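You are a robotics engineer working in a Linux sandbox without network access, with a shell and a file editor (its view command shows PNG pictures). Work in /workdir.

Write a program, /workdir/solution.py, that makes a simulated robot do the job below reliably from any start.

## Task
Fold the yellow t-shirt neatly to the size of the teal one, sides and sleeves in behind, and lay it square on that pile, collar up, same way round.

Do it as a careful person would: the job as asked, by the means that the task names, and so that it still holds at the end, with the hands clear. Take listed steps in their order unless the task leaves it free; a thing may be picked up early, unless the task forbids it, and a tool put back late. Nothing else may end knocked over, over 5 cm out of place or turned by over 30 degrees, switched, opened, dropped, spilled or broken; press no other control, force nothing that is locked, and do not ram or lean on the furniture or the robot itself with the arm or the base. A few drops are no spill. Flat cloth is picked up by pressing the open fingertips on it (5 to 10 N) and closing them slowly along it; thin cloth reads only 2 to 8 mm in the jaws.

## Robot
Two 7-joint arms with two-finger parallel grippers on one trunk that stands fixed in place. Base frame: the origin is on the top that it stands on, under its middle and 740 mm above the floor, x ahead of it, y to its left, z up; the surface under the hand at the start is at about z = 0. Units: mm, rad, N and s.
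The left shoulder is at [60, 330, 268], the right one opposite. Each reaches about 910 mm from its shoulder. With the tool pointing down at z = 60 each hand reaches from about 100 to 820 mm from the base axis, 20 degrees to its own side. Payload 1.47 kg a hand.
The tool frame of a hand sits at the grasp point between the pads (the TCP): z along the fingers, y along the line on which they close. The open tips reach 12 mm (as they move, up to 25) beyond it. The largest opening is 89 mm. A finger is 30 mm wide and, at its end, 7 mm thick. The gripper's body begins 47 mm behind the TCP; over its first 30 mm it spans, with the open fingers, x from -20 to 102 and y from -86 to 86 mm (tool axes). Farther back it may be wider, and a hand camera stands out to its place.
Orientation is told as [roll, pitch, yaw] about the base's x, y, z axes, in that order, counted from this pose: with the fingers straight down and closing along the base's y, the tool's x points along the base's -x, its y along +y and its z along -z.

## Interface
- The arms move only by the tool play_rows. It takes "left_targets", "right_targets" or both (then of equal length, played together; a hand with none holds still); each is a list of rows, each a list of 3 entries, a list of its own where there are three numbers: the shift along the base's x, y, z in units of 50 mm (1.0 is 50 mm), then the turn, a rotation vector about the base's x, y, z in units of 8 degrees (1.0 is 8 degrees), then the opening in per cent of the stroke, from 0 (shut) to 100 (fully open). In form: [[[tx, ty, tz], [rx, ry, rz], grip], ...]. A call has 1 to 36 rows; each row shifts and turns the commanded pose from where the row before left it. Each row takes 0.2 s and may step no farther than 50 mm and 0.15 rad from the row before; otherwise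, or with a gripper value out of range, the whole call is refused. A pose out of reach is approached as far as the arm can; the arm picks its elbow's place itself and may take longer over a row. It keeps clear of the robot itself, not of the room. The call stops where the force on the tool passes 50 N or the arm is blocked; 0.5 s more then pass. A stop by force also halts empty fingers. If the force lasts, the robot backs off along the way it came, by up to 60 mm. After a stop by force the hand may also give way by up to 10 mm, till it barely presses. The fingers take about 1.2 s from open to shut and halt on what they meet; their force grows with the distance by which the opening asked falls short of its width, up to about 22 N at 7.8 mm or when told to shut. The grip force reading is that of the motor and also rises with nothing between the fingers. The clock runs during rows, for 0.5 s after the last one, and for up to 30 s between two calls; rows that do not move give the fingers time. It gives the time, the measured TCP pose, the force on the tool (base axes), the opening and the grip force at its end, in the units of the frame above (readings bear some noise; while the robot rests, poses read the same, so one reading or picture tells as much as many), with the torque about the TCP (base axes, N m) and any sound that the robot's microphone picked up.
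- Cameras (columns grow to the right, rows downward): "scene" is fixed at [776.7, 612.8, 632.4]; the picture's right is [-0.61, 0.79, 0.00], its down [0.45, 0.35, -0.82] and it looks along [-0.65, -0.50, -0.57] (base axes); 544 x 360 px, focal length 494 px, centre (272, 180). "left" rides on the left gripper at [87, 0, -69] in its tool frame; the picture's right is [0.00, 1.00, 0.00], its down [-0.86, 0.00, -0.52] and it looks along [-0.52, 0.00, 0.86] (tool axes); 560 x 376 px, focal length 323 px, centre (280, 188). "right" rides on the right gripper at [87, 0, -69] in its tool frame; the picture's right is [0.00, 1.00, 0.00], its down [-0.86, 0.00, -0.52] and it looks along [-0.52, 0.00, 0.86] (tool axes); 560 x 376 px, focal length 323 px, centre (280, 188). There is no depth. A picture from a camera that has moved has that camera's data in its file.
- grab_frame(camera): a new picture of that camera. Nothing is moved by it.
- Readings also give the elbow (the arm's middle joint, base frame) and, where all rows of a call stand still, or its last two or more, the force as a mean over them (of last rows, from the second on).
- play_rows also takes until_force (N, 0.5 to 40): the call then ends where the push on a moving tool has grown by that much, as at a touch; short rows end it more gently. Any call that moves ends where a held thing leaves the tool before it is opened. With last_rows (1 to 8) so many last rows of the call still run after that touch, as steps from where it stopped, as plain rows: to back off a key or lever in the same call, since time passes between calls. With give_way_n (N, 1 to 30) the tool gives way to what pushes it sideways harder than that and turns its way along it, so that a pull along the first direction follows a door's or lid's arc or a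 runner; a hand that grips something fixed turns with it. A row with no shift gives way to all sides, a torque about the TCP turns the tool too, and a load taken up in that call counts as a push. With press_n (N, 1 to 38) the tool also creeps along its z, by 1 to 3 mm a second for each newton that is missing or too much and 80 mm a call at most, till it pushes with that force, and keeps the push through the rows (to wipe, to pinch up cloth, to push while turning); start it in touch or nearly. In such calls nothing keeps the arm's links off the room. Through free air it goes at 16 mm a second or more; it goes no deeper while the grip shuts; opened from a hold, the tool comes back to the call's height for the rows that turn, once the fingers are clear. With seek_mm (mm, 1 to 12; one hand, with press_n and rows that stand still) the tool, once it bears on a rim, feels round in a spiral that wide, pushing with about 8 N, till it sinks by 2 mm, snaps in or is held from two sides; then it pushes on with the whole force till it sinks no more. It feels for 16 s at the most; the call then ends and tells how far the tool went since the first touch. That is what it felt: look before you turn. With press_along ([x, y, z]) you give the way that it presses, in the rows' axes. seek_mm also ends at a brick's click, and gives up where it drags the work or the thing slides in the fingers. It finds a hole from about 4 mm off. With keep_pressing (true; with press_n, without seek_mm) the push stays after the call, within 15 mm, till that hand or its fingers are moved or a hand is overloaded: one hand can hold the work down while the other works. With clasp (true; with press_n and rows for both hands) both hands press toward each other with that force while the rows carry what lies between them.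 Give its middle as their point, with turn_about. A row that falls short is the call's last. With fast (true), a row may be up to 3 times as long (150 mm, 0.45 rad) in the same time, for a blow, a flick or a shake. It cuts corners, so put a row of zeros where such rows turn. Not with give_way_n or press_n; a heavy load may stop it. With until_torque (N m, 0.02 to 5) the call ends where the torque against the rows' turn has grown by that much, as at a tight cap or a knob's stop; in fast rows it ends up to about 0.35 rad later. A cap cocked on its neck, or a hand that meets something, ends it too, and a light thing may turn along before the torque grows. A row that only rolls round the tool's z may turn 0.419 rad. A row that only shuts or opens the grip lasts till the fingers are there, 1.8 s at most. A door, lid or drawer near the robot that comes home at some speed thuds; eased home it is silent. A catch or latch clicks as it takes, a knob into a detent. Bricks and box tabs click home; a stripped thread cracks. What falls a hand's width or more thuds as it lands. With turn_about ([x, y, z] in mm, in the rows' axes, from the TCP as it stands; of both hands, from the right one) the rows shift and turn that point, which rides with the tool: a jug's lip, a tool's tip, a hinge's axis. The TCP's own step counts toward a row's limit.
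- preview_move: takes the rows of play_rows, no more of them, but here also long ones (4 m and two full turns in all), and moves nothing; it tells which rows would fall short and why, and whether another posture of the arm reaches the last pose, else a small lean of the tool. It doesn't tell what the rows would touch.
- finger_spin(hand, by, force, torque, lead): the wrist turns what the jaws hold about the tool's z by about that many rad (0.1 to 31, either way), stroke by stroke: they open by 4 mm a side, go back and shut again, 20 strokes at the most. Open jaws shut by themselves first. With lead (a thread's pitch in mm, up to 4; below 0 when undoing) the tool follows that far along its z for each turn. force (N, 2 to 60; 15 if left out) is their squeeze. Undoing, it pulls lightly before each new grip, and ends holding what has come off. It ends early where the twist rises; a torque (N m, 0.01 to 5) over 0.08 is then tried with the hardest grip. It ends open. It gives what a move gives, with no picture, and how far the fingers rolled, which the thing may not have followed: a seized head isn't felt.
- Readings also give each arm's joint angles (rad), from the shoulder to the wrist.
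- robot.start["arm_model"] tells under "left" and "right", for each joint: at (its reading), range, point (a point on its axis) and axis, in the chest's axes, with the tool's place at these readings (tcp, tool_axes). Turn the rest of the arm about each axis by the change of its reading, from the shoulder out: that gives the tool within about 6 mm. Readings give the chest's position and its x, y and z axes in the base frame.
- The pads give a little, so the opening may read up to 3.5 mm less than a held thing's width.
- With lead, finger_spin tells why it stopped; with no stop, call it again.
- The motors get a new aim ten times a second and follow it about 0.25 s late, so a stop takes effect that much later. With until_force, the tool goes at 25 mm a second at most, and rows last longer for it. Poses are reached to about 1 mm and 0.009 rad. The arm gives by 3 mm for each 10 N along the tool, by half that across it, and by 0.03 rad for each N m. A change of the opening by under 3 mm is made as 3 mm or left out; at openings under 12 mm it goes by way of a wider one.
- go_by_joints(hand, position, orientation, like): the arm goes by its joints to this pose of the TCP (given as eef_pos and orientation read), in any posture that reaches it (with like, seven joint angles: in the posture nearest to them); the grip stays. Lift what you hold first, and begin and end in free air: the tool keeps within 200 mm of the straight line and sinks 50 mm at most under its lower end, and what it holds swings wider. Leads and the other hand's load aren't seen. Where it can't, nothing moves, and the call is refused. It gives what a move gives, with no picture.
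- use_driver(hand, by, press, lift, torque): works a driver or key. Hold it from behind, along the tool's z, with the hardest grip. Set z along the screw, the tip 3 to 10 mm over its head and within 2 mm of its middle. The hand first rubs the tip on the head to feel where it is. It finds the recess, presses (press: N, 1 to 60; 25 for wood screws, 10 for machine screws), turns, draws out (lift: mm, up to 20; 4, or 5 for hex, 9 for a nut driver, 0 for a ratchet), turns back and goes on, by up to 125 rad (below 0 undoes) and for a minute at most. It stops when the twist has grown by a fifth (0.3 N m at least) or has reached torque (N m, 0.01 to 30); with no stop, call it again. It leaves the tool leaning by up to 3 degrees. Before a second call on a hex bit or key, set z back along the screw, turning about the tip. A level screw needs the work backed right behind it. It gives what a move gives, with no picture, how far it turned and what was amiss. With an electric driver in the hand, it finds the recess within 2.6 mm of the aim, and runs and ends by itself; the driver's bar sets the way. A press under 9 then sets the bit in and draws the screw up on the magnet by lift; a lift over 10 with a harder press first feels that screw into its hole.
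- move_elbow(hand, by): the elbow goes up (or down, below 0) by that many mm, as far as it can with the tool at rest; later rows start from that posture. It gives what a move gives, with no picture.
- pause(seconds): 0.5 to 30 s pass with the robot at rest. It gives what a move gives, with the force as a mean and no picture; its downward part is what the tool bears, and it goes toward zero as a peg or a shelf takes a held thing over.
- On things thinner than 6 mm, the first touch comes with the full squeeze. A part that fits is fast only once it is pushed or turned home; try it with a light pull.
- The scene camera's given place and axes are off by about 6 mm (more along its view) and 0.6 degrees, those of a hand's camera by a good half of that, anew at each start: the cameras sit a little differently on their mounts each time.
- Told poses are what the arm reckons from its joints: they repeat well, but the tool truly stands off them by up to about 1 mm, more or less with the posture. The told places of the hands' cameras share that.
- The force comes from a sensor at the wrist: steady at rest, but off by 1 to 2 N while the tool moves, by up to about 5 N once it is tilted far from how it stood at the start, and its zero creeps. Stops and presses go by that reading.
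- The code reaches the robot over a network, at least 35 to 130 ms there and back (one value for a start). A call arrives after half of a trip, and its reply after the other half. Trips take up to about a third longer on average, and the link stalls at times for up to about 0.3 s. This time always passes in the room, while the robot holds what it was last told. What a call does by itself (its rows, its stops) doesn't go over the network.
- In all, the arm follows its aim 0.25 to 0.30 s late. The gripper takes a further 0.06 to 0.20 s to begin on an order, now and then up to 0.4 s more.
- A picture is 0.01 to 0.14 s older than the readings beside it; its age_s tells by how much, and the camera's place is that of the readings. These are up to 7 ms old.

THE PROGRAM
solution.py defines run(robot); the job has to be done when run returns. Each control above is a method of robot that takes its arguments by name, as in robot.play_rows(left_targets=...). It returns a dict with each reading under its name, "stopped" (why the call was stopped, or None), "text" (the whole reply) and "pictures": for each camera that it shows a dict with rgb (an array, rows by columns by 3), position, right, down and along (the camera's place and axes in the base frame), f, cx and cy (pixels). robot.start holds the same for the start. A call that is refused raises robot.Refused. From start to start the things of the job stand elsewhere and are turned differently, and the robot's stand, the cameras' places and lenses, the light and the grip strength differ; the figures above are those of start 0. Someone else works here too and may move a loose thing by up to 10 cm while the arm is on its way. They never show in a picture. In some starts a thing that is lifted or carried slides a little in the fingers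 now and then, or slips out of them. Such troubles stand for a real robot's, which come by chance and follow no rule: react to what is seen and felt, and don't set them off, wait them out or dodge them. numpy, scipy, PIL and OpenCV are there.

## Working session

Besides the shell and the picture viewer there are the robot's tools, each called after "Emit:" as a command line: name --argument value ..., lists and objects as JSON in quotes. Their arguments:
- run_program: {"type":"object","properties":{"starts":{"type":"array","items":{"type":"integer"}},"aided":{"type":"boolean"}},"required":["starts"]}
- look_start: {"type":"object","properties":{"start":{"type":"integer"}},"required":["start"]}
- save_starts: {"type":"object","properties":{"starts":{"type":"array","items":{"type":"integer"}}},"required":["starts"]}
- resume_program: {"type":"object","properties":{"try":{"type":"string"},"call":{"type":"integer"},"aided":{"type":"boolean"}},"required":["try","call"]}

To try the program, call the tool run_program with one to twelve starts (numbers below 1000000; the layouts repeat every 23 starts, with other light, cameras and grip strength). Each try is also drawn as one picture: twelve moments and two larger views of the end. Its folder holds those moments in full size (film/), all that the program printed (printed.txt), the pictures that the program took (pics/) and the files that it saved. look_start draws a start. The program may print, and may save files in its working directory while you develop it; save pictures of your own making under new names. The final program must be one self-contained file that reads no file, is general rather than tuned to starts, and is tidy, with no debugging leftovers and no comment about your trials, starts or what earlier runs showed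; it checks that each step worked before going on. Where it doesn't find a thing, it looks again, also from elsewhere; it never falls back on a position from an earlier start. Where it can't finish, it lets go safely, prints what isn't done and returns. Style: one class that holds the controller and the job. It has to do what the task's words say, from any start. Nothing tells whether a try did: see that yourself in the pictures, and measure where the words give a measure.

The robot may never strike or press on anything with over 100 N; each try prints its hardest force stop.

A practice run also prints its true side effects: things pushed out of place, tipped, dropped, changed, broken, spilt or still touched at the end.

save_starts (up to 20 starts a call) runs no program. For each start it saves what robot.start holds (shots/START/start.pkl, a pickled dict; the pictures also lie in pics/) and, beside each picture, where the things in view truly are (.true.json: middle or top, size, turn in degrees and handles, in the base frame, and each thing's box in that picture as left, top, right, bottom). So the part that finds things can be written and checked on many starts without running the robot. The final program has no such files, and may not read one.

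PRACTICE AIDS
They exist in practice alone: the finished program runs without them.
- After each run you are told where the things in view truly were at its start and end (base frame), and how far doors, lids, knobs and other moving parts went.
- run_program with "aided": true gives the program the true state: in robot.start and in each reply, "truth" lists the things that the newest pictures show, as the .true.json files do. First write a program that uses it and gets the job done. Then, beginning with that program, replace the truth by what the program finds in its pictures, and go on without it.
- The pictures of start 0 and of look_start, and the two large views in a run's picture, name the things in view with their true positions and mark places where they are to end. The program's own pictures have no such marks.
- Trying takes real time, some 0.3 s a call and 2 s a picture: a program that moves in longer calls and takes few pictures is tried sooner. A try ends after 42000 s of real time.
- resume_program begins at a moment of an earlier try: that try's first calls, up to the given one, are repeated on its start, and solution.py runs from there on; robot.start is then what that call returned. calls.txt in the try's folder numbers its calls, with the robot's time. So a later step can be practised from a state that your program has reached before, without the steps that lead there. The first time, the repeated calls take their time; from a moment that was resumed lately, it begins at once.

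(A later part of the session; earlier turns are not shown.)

View /tmp/s.png

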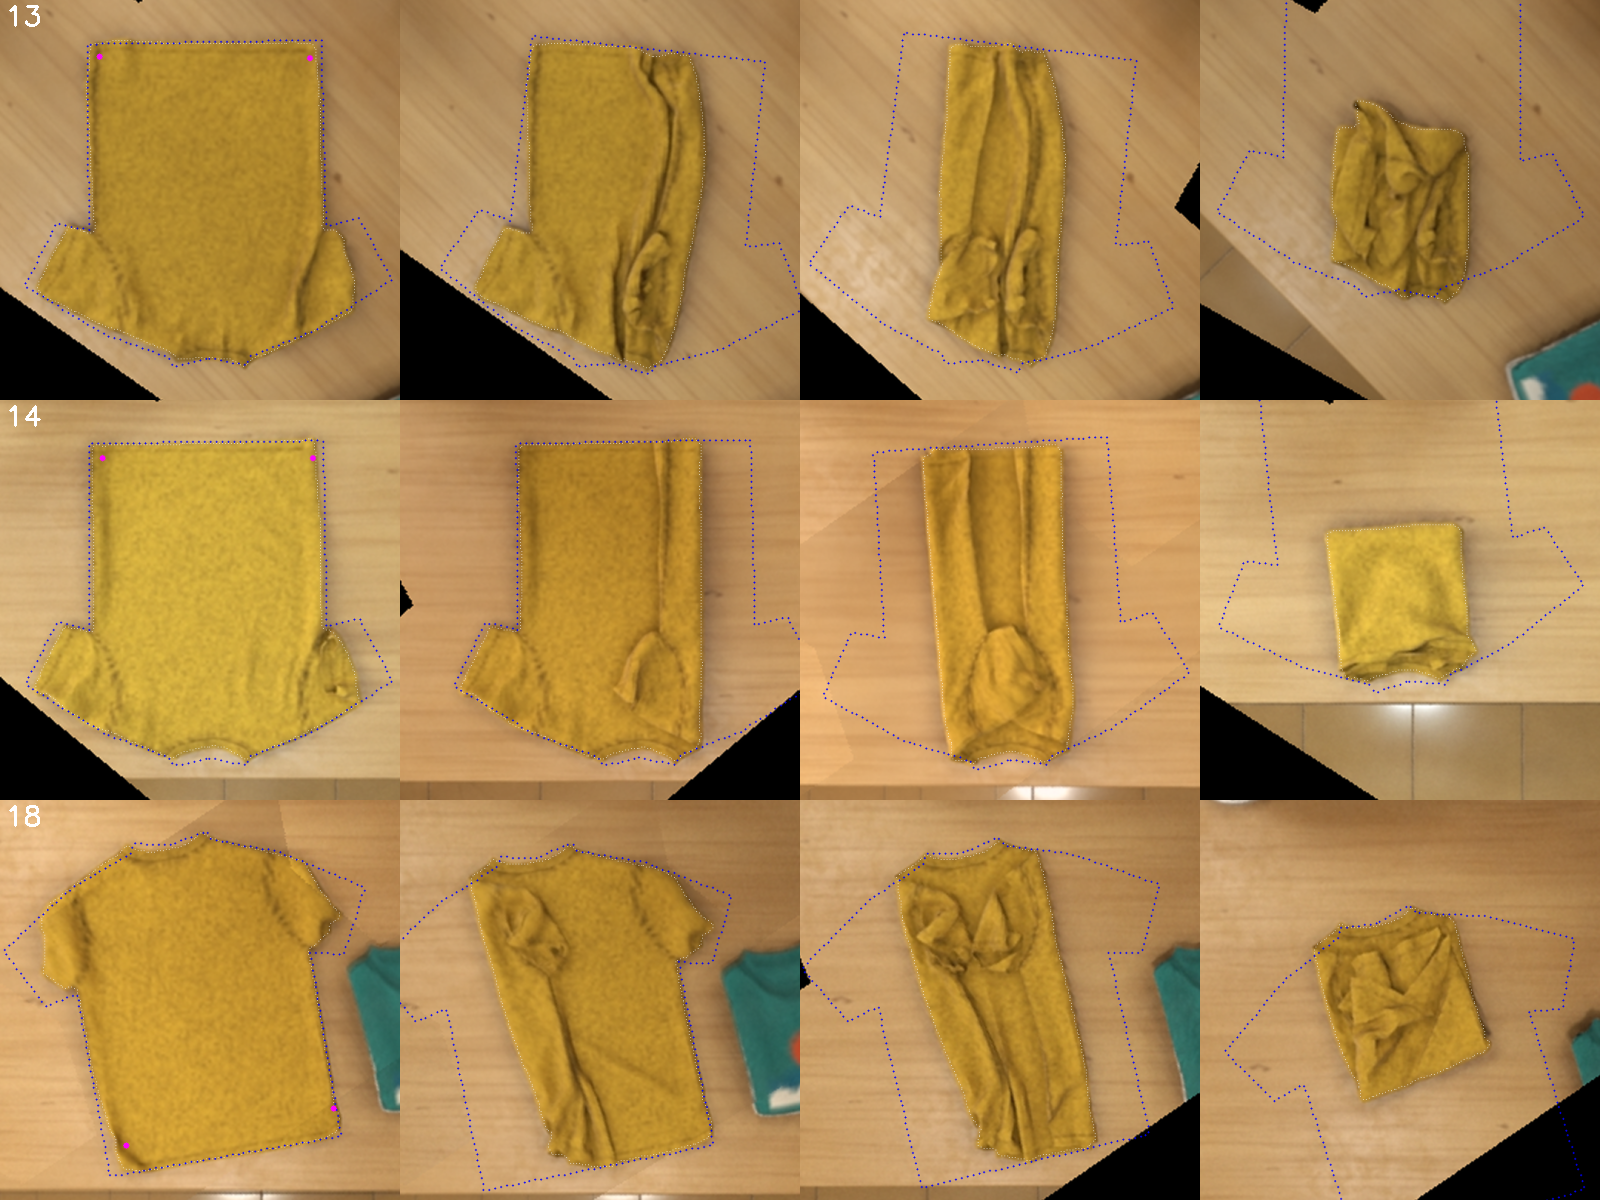

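View /tmp/s2.png

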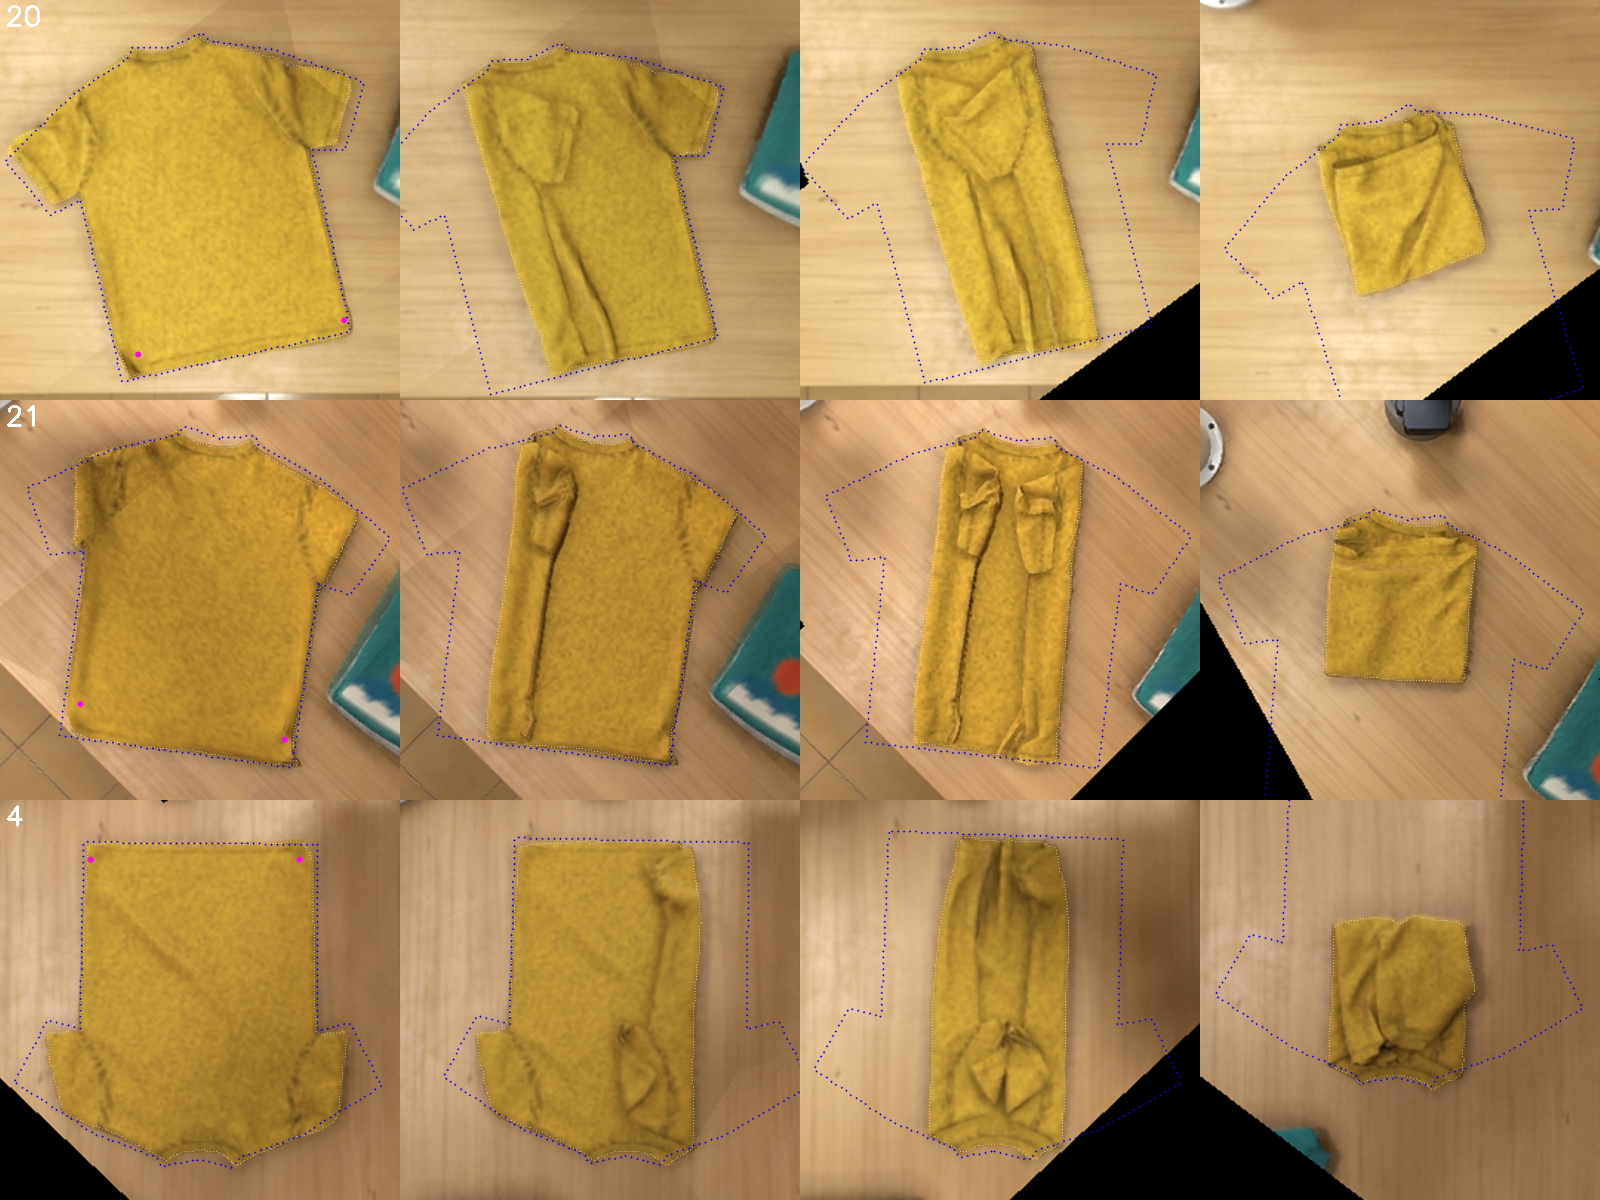

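```bash
cd /workdir; ls; wc -l main.py; sed -n 1,420p main.py
```

```text
base.py
dev.py
devtail.py
ed.py
exp.py
m.sh
main.py
main_008.py
main_010.py
main_v0.py
mk.py
mm.sh
mock0.py
mon.log
mon.sh
mosaic.py
pics
pk.py
reach.json
runs
sheet.py
shots
sim
solution.py
start0
t009.py
t011.py
t012.py
t_rec.py
t_rec2.py
t_room.py
t_stack.py
t_table.py
view
viz.py
1370 main.py
"""Spread the yellow t-shirt, fold it to the size of the teal one and lay it on that pile.

Places and directions on the table are complex numbers, x + iy in mm.  Places on the shirt are
u + iv: u across from its middle, v down from its collar.  A Frame maps the one to the other.
"""
import contextlib
import itertools
from collections import namedtuple

import cv2
import numpy as np
from scipy.ndimage import distance_transform_edt
from scipy.spatial import cKDTree
from scipy.spatial.transform import Rotation

HANDS = ("left", "right")
OTHER = {"left": "right", "right": "left"}
SIDE = {"left": 1, "right": -1}
DOWN = np.diag([-1.0, 1.0, -1.0])
STROKE = 89.0
TIP = 24.0
TIP_BY_GAP = (22, 44, 62, 89), (24.5, 23.3, 20.0, 12.0)
FINGER = 7.0
HOVER = 75.0
PILE_TOP = 42.0
PILE_RIM = 10 + 14j

CELL = 2.0
CORNER = -200 - 900j
GRID = CORNER + CELL * (np.arange(640)[:, None] + 1j * np.arange(1000))

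COLLAR, SHOULDER, SLEEVE, CUFF, ARMPIT, HEM = 49 + 0j, 140 + 44j, 248 + 112j, 204 + 196j, 160 + 186j, 158 + 437j
HALF = np.array([10j, COLLAR, 55 + 12j, SHOULDER, SLEEVE, CUFF, ARMPIT, HEM])
PATTERN = np.r_[HALF, -HALF[:0:-1].conj()]

# One half of the table area that the shirt brushes over when it is laid down behind two hands.
DIAGONAL_DRAPE = np.array([250 + 20j, 170 - 310j])
SLEEVE_DRAPE = np.array([240 + 20j, 240 - 60j, 170 - 90j, 170 - 330j])
SIDE_DRAPE = np.array([190 + 20j, 220 - 300j, 170 - 400j])
HEM_DRAPE = np.array([160 + 20j, 160 - 225j, 215 - 225j, 225 - 360j, 130 - 422j])

Pose = namedtuple("Pose", "at height yaw lean gap", defaults=(None, None, None, None, None))
Grasp = namedtuple("Grasp", "edge out depth gap")
Plan = namedtuple("Plan", "grasps level flight carry")
Lay = namedtuple("Lay", "cost grasps frame side span drape")
View = namedtuple("View", "seen cloth ink teal rim")


class Hitch(Exception):
    """A step did not work out."""


class Frame(namedtuple("Frame", "origin turn")):
    def world(self, w):
        return self.origin + self.turn * w

    def local(self, z):
        return (z - self.origin) / self.turn

    def pick(self, index):
        return Frame(self.origin[index], self.turn[index])

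    def off(self, other):
        """How far this frame is from another, counting a radian as 150 mm."""
        return np.abs(self.origin - other.origin) + 150 * np.abs(self.turn - other.turn)

    def advanced(self, shift, angle):
        """This frame after a steady motion, given in its own axes."""
        return Frame(self.world(shift * np.exp(0.5j * angle) * np.sinc(angle / 2 / np.pi)), self.turn * np.exp(1j * angle))

    def motion_to(self, goal):
        angle = np.angle(goal.turn / self.turn)
        return self.local(goal.origin) * np.exp(-0.5j * angle) / np.sinc(angle / 2 / np.pi), angle


def unit(z):
    return z / np.maximum(np.abs(z), 1e-9)


def along(z, direction):
    return (z * np.conj(direction)).real


def across(z, direction):
    return (z * np.conj(direction)).imag


def flank(w, side):
    return side * np.real(w) + 1j * np.imag(w)


def xy(z):
    return np.stack([np.real(z), np.imag(z)], -1)


def nearest(angle, to, period=2 * np.pi):
    return to + (angle - to + period / 2) % period - period / 2


def short(margin, wanted=0.0):
    return np.maximum(wanted - margin, 0.0)


def pinch_cost(margin):
    return short(margin, 12) + 0.1 * short(margin, 70)


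def best_few(cost, frames, count):
    """Indices of the cheapest frames that differ clearly from one another."""
    cost, found = cost.copy(), []
    for _ in range(count):
        found.append(cost.argmin())
        cost[frames.off(frames.pick(found[-1])) < 80] = np.inf
    return found


def off_segment(z, a, b):
    return np.abs(a + (b - a) * np.clip(((z - a) / (b - a + 1e-9)).real, 0, 1) - z)


def trace(polygon, step):
    """Evenly spaced points round a closed polygon."""
    loop = np.r_[polygon, polygon[:1]]
    length = np.r_[0, np.cumsum(np.abs(np.diff(loop)))]
    return np.interp(np.arange(0, length[-1] - step / 2, step), length, loop)


def cells(z):
    k = (np.asarray(z) - CORNER) / CELL
    return (np.rint(k.real).astype(int).clip(0, GRID.shape[0] - 1),
            np.rint(k.imag).astype(int).clip(0, GRID.shape[1] - 1))


def paint(polygon):
    rows, columns = cells(polygon)
    return cv2.fillPoly(np.zeros(GRID.shape, np.uint8), [np.c_[columns, rows].astype(np.int32)], 1) > 0


def morph(mask, operation, size):
    disc = cv2.getStructuringElement(cv2.MORPH_ELLIPSE, (int(size / CELL) | 1,) * 2)
    return cv2.morphologyEx(mask.astype(np.uint8), operation, disc) > 0


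def outline(mask):
    """The anticlockwise rim of the largest patch in a map, or None."""
    contours = cv2.findContours(mask.astype(np.uint8), cv2.RETR_EXTERNAL, cv2.CHAIN_APPROX_NONE)[0]
    contour = max(contours, key=cv2.contourArea, default=None)
    if contour is None or cv2.contourArea(contour) * CELL ** 2 < 900:
        return None
    rim = GRID[contour[:, 0, 1], contour[:, 0, 0]]
    rim = (np.roll(rim, 1) + rim + np.roll(rim, -1)) / 3
    return trace(rim if across(np.roll(rim, -1), rim).sum() > 0 else rim[::-1], 4.0)


def corners(rim, reach=7, least=0.6):
    """Place, outward direction and sharpness of the convex corners of a rim."""
    ahead, behind = unit(np.roll(rim, -reach) - rim), unit(rim - np.roll(rim, reach))
    bend = np.angle(ahead * behind.conj())
    peak = np.max([np.roll(bend, k) for k in range(-reach, reach + 1)], axis=0)
    return [(rim[k], unit(behind[k] - ahead[k]), bend[k]) for k in np.nonzero((bend == peak) & (bend > least))[0]]


def register(rim, shape, frame, limits=(30, 20, 14, 10, 8, 8)):
    """Move a frame so that the polygon lies on the rim; gives the frame and the rim points that agree."""
    points = trace(shape, 4.0)
    tangents, tree = unit(np.roll(points, -1) - np.roll(points, 1)), cKDTree(xy(points))
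    heading = unit(np.roll(rim, -3) - np.roll(rim, 3))
    for limit in limits:
        w = frame.local(rim)
        distance, k = tree.query(xy(w))
        agree = (distance < limit) & (along(heading / frame.turn, tangents[k]) > 0.9)
        if agree.sum() < 10:
            break
        w, k = w[agree], k[agree]
        middle, normal = w.mean(), 1j * tangents[k]
        system = np.c_[normal.real, normal.imag, along(1j * (w - middle), normal) / 100]
        step = np.linalg.solve(system.T @ system + np.eye(3), system.T @ along(w - points[k], normal))
        twist = np.exp(1j * step[2] / 100)
        frame = Frame(frame.world(middle * (1 - twist) + step[0] + 1j * step[1]), frame.turn * twist)
    return frame, agree


class ShirtFolder:
    PRESS = 7.0
    SIDE_GRASP = (20.0, 34.0)
    HEM_GRASP = (24.0, 40.0)
    PACKET_GRASP = (55.0, 70.0)
    PACKET_WIPE = 0.0
    CORNER_GRASP = (34.0, 50.0)
    TOGETHER = True
    WIPE = 1.0
    ROLL = 0.0
    ARC = 0.33
    ALLOW = 3.0
    TWO_HALF = True
    HALF_END = 1
    HALF_ALLOW = 6.0
    HALF_ARC = 0.3
    HALF_WIPE = 1.0
    LEAN = 0.0
    TILT = 0.12
    INSET = 24.0
    SWING = 1.5
    GYRATION = 140.0
    SLIDE_PRESS = 8.0
    PACKET_TRUST = 5.0
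    END = -1
    PEEL = 110.0
    OVERSHOOT = 0.0
    DRAG = 5.0
    DROP = 22.0
    MISFIT = 45.0
    STEPS = 30

    def __init__(self, robot):
        self.robot = robot
        self.state = robot.start
        self.base = {h: complex(*robot.start["arm_model"][h]["point"][0][:2]) for h in HANDS}
        self.gap = {h: STROKE for h in HANDS}
        self.holding = set()
        self.posture = {}
        self.edges = []
        self.pile = None
        self.home = None
        self.stacked = False
        self.seat = None
        self.size = None
        self.view = None
        self.spot = None
        self.ends = []
        self.draws = 0
        self.lays = 0
        self.restarts = 0
        self.frame = None
        self.folds = []

    # ------------------------------------------------------------------ moving

    def bearing(self, hand, at):
        return np.angle(at - self.base[hand])

    def tool(self, hand):
        """Measured place and rotation of the tool frame."""
        turn = Rotation.from_euler("xyz", self.state[hand + "_orientation"]).as_matrix() @ DOWN
        return np.array(self.state[hand + "_eef_pos"], float), turn

    def pose(self, hand):
        """Measured pose: the fingertips' place, the side the camera is on and the way the fingers lean."""
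        place, turn = self.tool(hand)
        tip = place + TIP * turn[:, 2]
        at = complex(*tip[:2])
        lean = unit(complex(*turn[:2, 2])) * np.arccos(np.clip(-turn[2, 2], -1, 1))
        upright = Rotation.from_rotvec([-lean.imag, lean.real, 0]).apply(turn[:, 0])
        wound = self.bearing(hand, at) + SIDE[hand] * self.state[hand + "_joint angles"][6]
        return Pose(at, tip[2], nearest(np.arctan2(upright[1], upright[0]), wound), lean, self.gap[hand])

    @staticmethod
    def tool_at(pose):
        turn = Rotation.from_rotvec([pose.lean.imag, -pose.lean.real, 0]) * Rotation.from_euler("z", pose.yaw + np.pi)
        turn = turn.as_matrix() @ DOWN
        return np.r_[xy(pose.at), pose.height] - TIP * turn[:, 2], turn

    def stretch_lean(self, hand, at, height):
        """The least outward lean of the fingers with which the arm reaches a place."""
        lean = np.radians(np.arange(0, 71))
        out = abs(at - self.base[hand]) - 271 * np.sin(lean) - 76 * np.cos(lean)
        up = height - 268 + 271 * np.cos(lean) - 76 * np.sin(lean)
        return lean[np.argmin(np.maximum(np.hypot(out, up), 615))] * unit(at - self.base[hand])

    def complete(self, hand, path):
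        """Fill what the poses of a path leave open from the pose before; the lean comes from the reach."""
        poses = [self.pose(hand)]
        for pose in path:
            lean = pose.lean
            pose = Pose(*(old if new is None else new for new, old in zip(pose, poses[-1])))
            if lean is None:
                pose = pose._replace(lean=self.stretch_lean(hand, pose.at, pose.height))
            poses.append(pose)
        return poses

    def rows(self, paths, step, turn, dwell=0):
        """Rows for play_rows that take the hands along paths of equally many poses."""
        poses = {h: self.complete(h, path) for h, path in paths.items()}
        rows = {h: [] for h in paths}
        last = {h: self.tool(h) for h in paths}
        for k in range(len(next(iter(paths.values())))):
            legs = {h: (poses[h][k], poses[h][k + 1]) for h in paths}
            count = int(max(max(np.hypot(abs(b.at - a.at), b.height - a.height) / step,
                                (abs(b.yaw - a.yaw) + abs(b.lean - a.lean)) / turn) for a, b in legs.values())) + 1
            for (h, (a, b)), share in itertools.product(legs.items(), np.arange(1, count + 1) / count):
                place, rotation = self.tool_at(Pose(*(p + (q - p) * share for p, q in zip(a, b))))
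                spin = Rotation.from_matrix(rotation @ last[h][1].T).as_rotvec(degrees=True)
                rows[h].append([((place - last[h][0]) / 50).tolist(), (spin / 8).tolist(), float(b.gap / STROKE * 100)])
                last[h] = place, rotation
        return {h: r + [[[0, 0, 0], [0, 0, 0], r[-1][2]]] * dwell for h, r in rows.items()}

    def play(self, rows, **options):
        """Run rows, in as many calls as it takes; False if cloth that merely clung to empty fingers ended them early."""
        for k in range(0, len(next(iter(rows.values()))), 36):
            part = {h: r[k:k + 36] for h, r in rows.items()}
            self.state = self.robot.play_rows(**{h + "_targets": r for h, r in part.items()}, **options)
            self.gap.update({h: r[-1][2] * STROKE / 100 for h, r in part.items()})
            if self.state["stopped"]:
                if "until_force" in options:
                    break
                if self.holding or "left the tool" not in self.state["stopped"]:
                    raise Hitch(self.state["stopped"])
                return False
        return True

    def move(self, paths, step=45.0, dwell=0, **options):
        """Follow the paths; checks that the hands arrived and still hold what they held."""
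        poses = {h: self.complete(h, path) for h, path in paths.items()}
        if not self.play(self.rows(paths, step, 0.135, dwell), **options):
            track = np.array([[(*xy(p.at), p.height) for p in path] for path in poses.values()])
            now = np.array([[(*xy(p.at), p.height)] for p in map(self.pose, poses)])
            legs, done = np.diff(track, axis=1), now - track[:, :-1]
            detour = np.linalg.norm(done, axis=2) + np.linalg.norm(legs - done, axis=2) - np.linalg.norm(legs, axis=2)
            return self.move({h: path[detour.sum(axis=0).argmin() + 1:] for h, path in poses.items()}, step, dwell, **options)
        for hand in self.holding:
            if self.gap[hand] == 0 and self.state[hand + "_gripper_width"] < 0.7:
                raise Hitch(f"the cloth slipped from the {hand} hand")
        for hand, path in poses.items():
            if not options and abs(self.pose(hand).at - path[-1].at) > 30:
                raise Hitch(f"the {hand} hand fell short")

    def feasible(self, paths):
        rows = self.rows(paths, 400.0, 1.0)
        try:
            reply = self.robot.preview_move(**{h + "_targets": r[:36] for h, r in rows.items()})
        except self.robot.Refused:
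            return True
        return "fall short" not in reply["text"]

    def swing(self, hand, start, end, heights):
        """Poses at the given heights on the way from one place to another, round the arm's base and the mast."""
        base, poses = self.base[hand], []
        for k, height in enumerate(heights):
            share = (k + 1) / (len(heights) + 1)
            radius = np.interp(share, (0, 1), (abs(start - base), abs(end - base)))
            angle = np.interp(share, (0, 1), (self.bearing(hand, start), self.bearing(hand, end)))
            at = base + max(radius, 250) * np.exp(1j * angle)
            poses.append(Pose(max(at.real, min(170, 340 - 1.2 * abs(at.imag))) + 1j * at.imag, height))
        return poses

    def flight(self, hand, goal):
        """Poses that take a hand to a goal, well above the table."""
        now, goal = self.pose(hand), self.complete(hand, [goal])[-1]
        path, shares = [Pose(height=max(now.height, HOVER + 25), lean=now.lean)], np.array([1, 2]) / 3
        heights = np.maximum(now.height + (goal.height - now.height) * shares, HOVER + 45)
        for share, pose in zip(shares, self.swing(hand, now.at, goal.at, heights)):
            lean = max(now.lean + (goal.lean - now.lean) * share, self.stretch_lean(hand, *pose[:2]), key=abs)
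            path.append(pose._replace(yaw=now.yaw + (goal.yaw - now.yaw) * share, lean=lean, gap=goal.gap))
        return path + [goal]

    def rest(self, hand):
        angle = SIDE[hand] * np.radians(50)
        return Pose(self.base[hand] + 310 * np.exp(1j * angle), 300.0, angle, 0j, STROKE)

    def approach(self, goals, then=None):
        """Flight paths to the goals if they, and the paths to follow, can be run; an idle hand makes way."""
        paths = {h: self.flight(h, goal) + (then[h] if then else []) for h, goal in goals.items()}
        idle = [h for h in HANDS if h not in goals and h not in self.holding]
        for hand in idle:
            paths[hand] = self.flight(hand, self.rest(hand)) + [Pose()] * (len(paths[OTHER[hand]]) - 4)
        return {h: path[:4] for h, path in paths.items()} if self.feasible(paths) else None

    def fly(self, goals):
        paths = self.approach(goals)
        if paths is None and not self.holding:
            self.park()
            paths = self.approach(goals)
        if paths is None:
            raise Hitch("no clear way for the arms")
        self.move(paths)

    def park(self):
        """Take both hands out of the way and the arms into their usual posture."""
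        low = {h: [Pose(height=HOVER + 50, lean=self.pose(h).lean)] for h in HANDS if self.pose(h).height < HOVER}
        if low:
            self.move(low)
        for hands in (HANDS, HANDS[:1], HANDS[1:], HANDS[:1]):
            paths = {h: self.flight(h, self.rest(h)) for h in hands if not self.resting(h)}
            if paths and self.feasible(paths):
                self.move(paths)
        for hand in sorted(HANDS, key=lambda h: abs(self.pose(h).at - self.base[h])):
            joints, usual = np.array(self.state[hand + "_joint angles"]), self.posture.get(hand)
            with contextlib.suppress(self.robot.Refused):
                if usual and not (self.resting(hand) and np.abs(joints - usual["like"]).max() < 1.5):
                    self.state = self.robot.go_by_joints(hand=hand, **usual)
                else:
                    self.state = self.robot.move_elbow(hand=hand, by=300)
            if not usual and self.resting(hand):
                self.posture[hand] = {key: [float(x) for x in self.state[hand + name]] for key, name in
                                      (("position", "_eef_pos"), ("orientation", "_orientation"), ("like", "_joint angles"))}

    def resting(self, hand):
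        return abs(self.pose(hand).at - self.rest(hand).at) < 20

    # ------------------------------------------------------------------ seeing

    def picture(self, hand, level=0.0):
        """Maps of one camera's colours on the plane at a height, and of where they are valid."""
        shot = self.robot.grab_frame(camera=hand)["pictures"][hand]
        rgb = np.asarray(shot["rgb"], np.float32)
        rays = np.dstack([GRID.real, GRID.imag, np.full(GRID.shape, level)]) - shot["position"]
        depth = np.maximum(rays @ shot["along"], 1.0)
        columns = (shot["cx"] - 0.5 + shot["f"] * (rays @ shot["right"]) / depth).astype(np.float32)
        rows = (shot["cy"] - 0.5 + shot["f"] * (rays @ shot["down"]) / depth).astype(np.float32)
        free = np.ones(rgb.shape[:2], np.float32)
        if self.gap[hand] < STROKE - 5:
            free[212:] = 0
        finger = np.array([[0, 376], [30, 340], [100, 232], [160, 232], [182, 310], [155, 376]])
        cv2.fillPoly(free, [finger, finger * [-1, 1] + [rgb.shape[1], 0]], 0)
        return cv2.remap(rgb, columns, rows, cv2.INTER_LINEAR) + 4, cv2.remap(free, columns, rows, cv2.INTER_LINEAR) > 0.99

    def interpret(self, pictures):
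        """Sort the colours of pictures into yellow cloth, its print and the teal shirt."""
        votes, count = np.zeros((3,) + GRID.shape), 0
        for rgb, valid in pictures:
```

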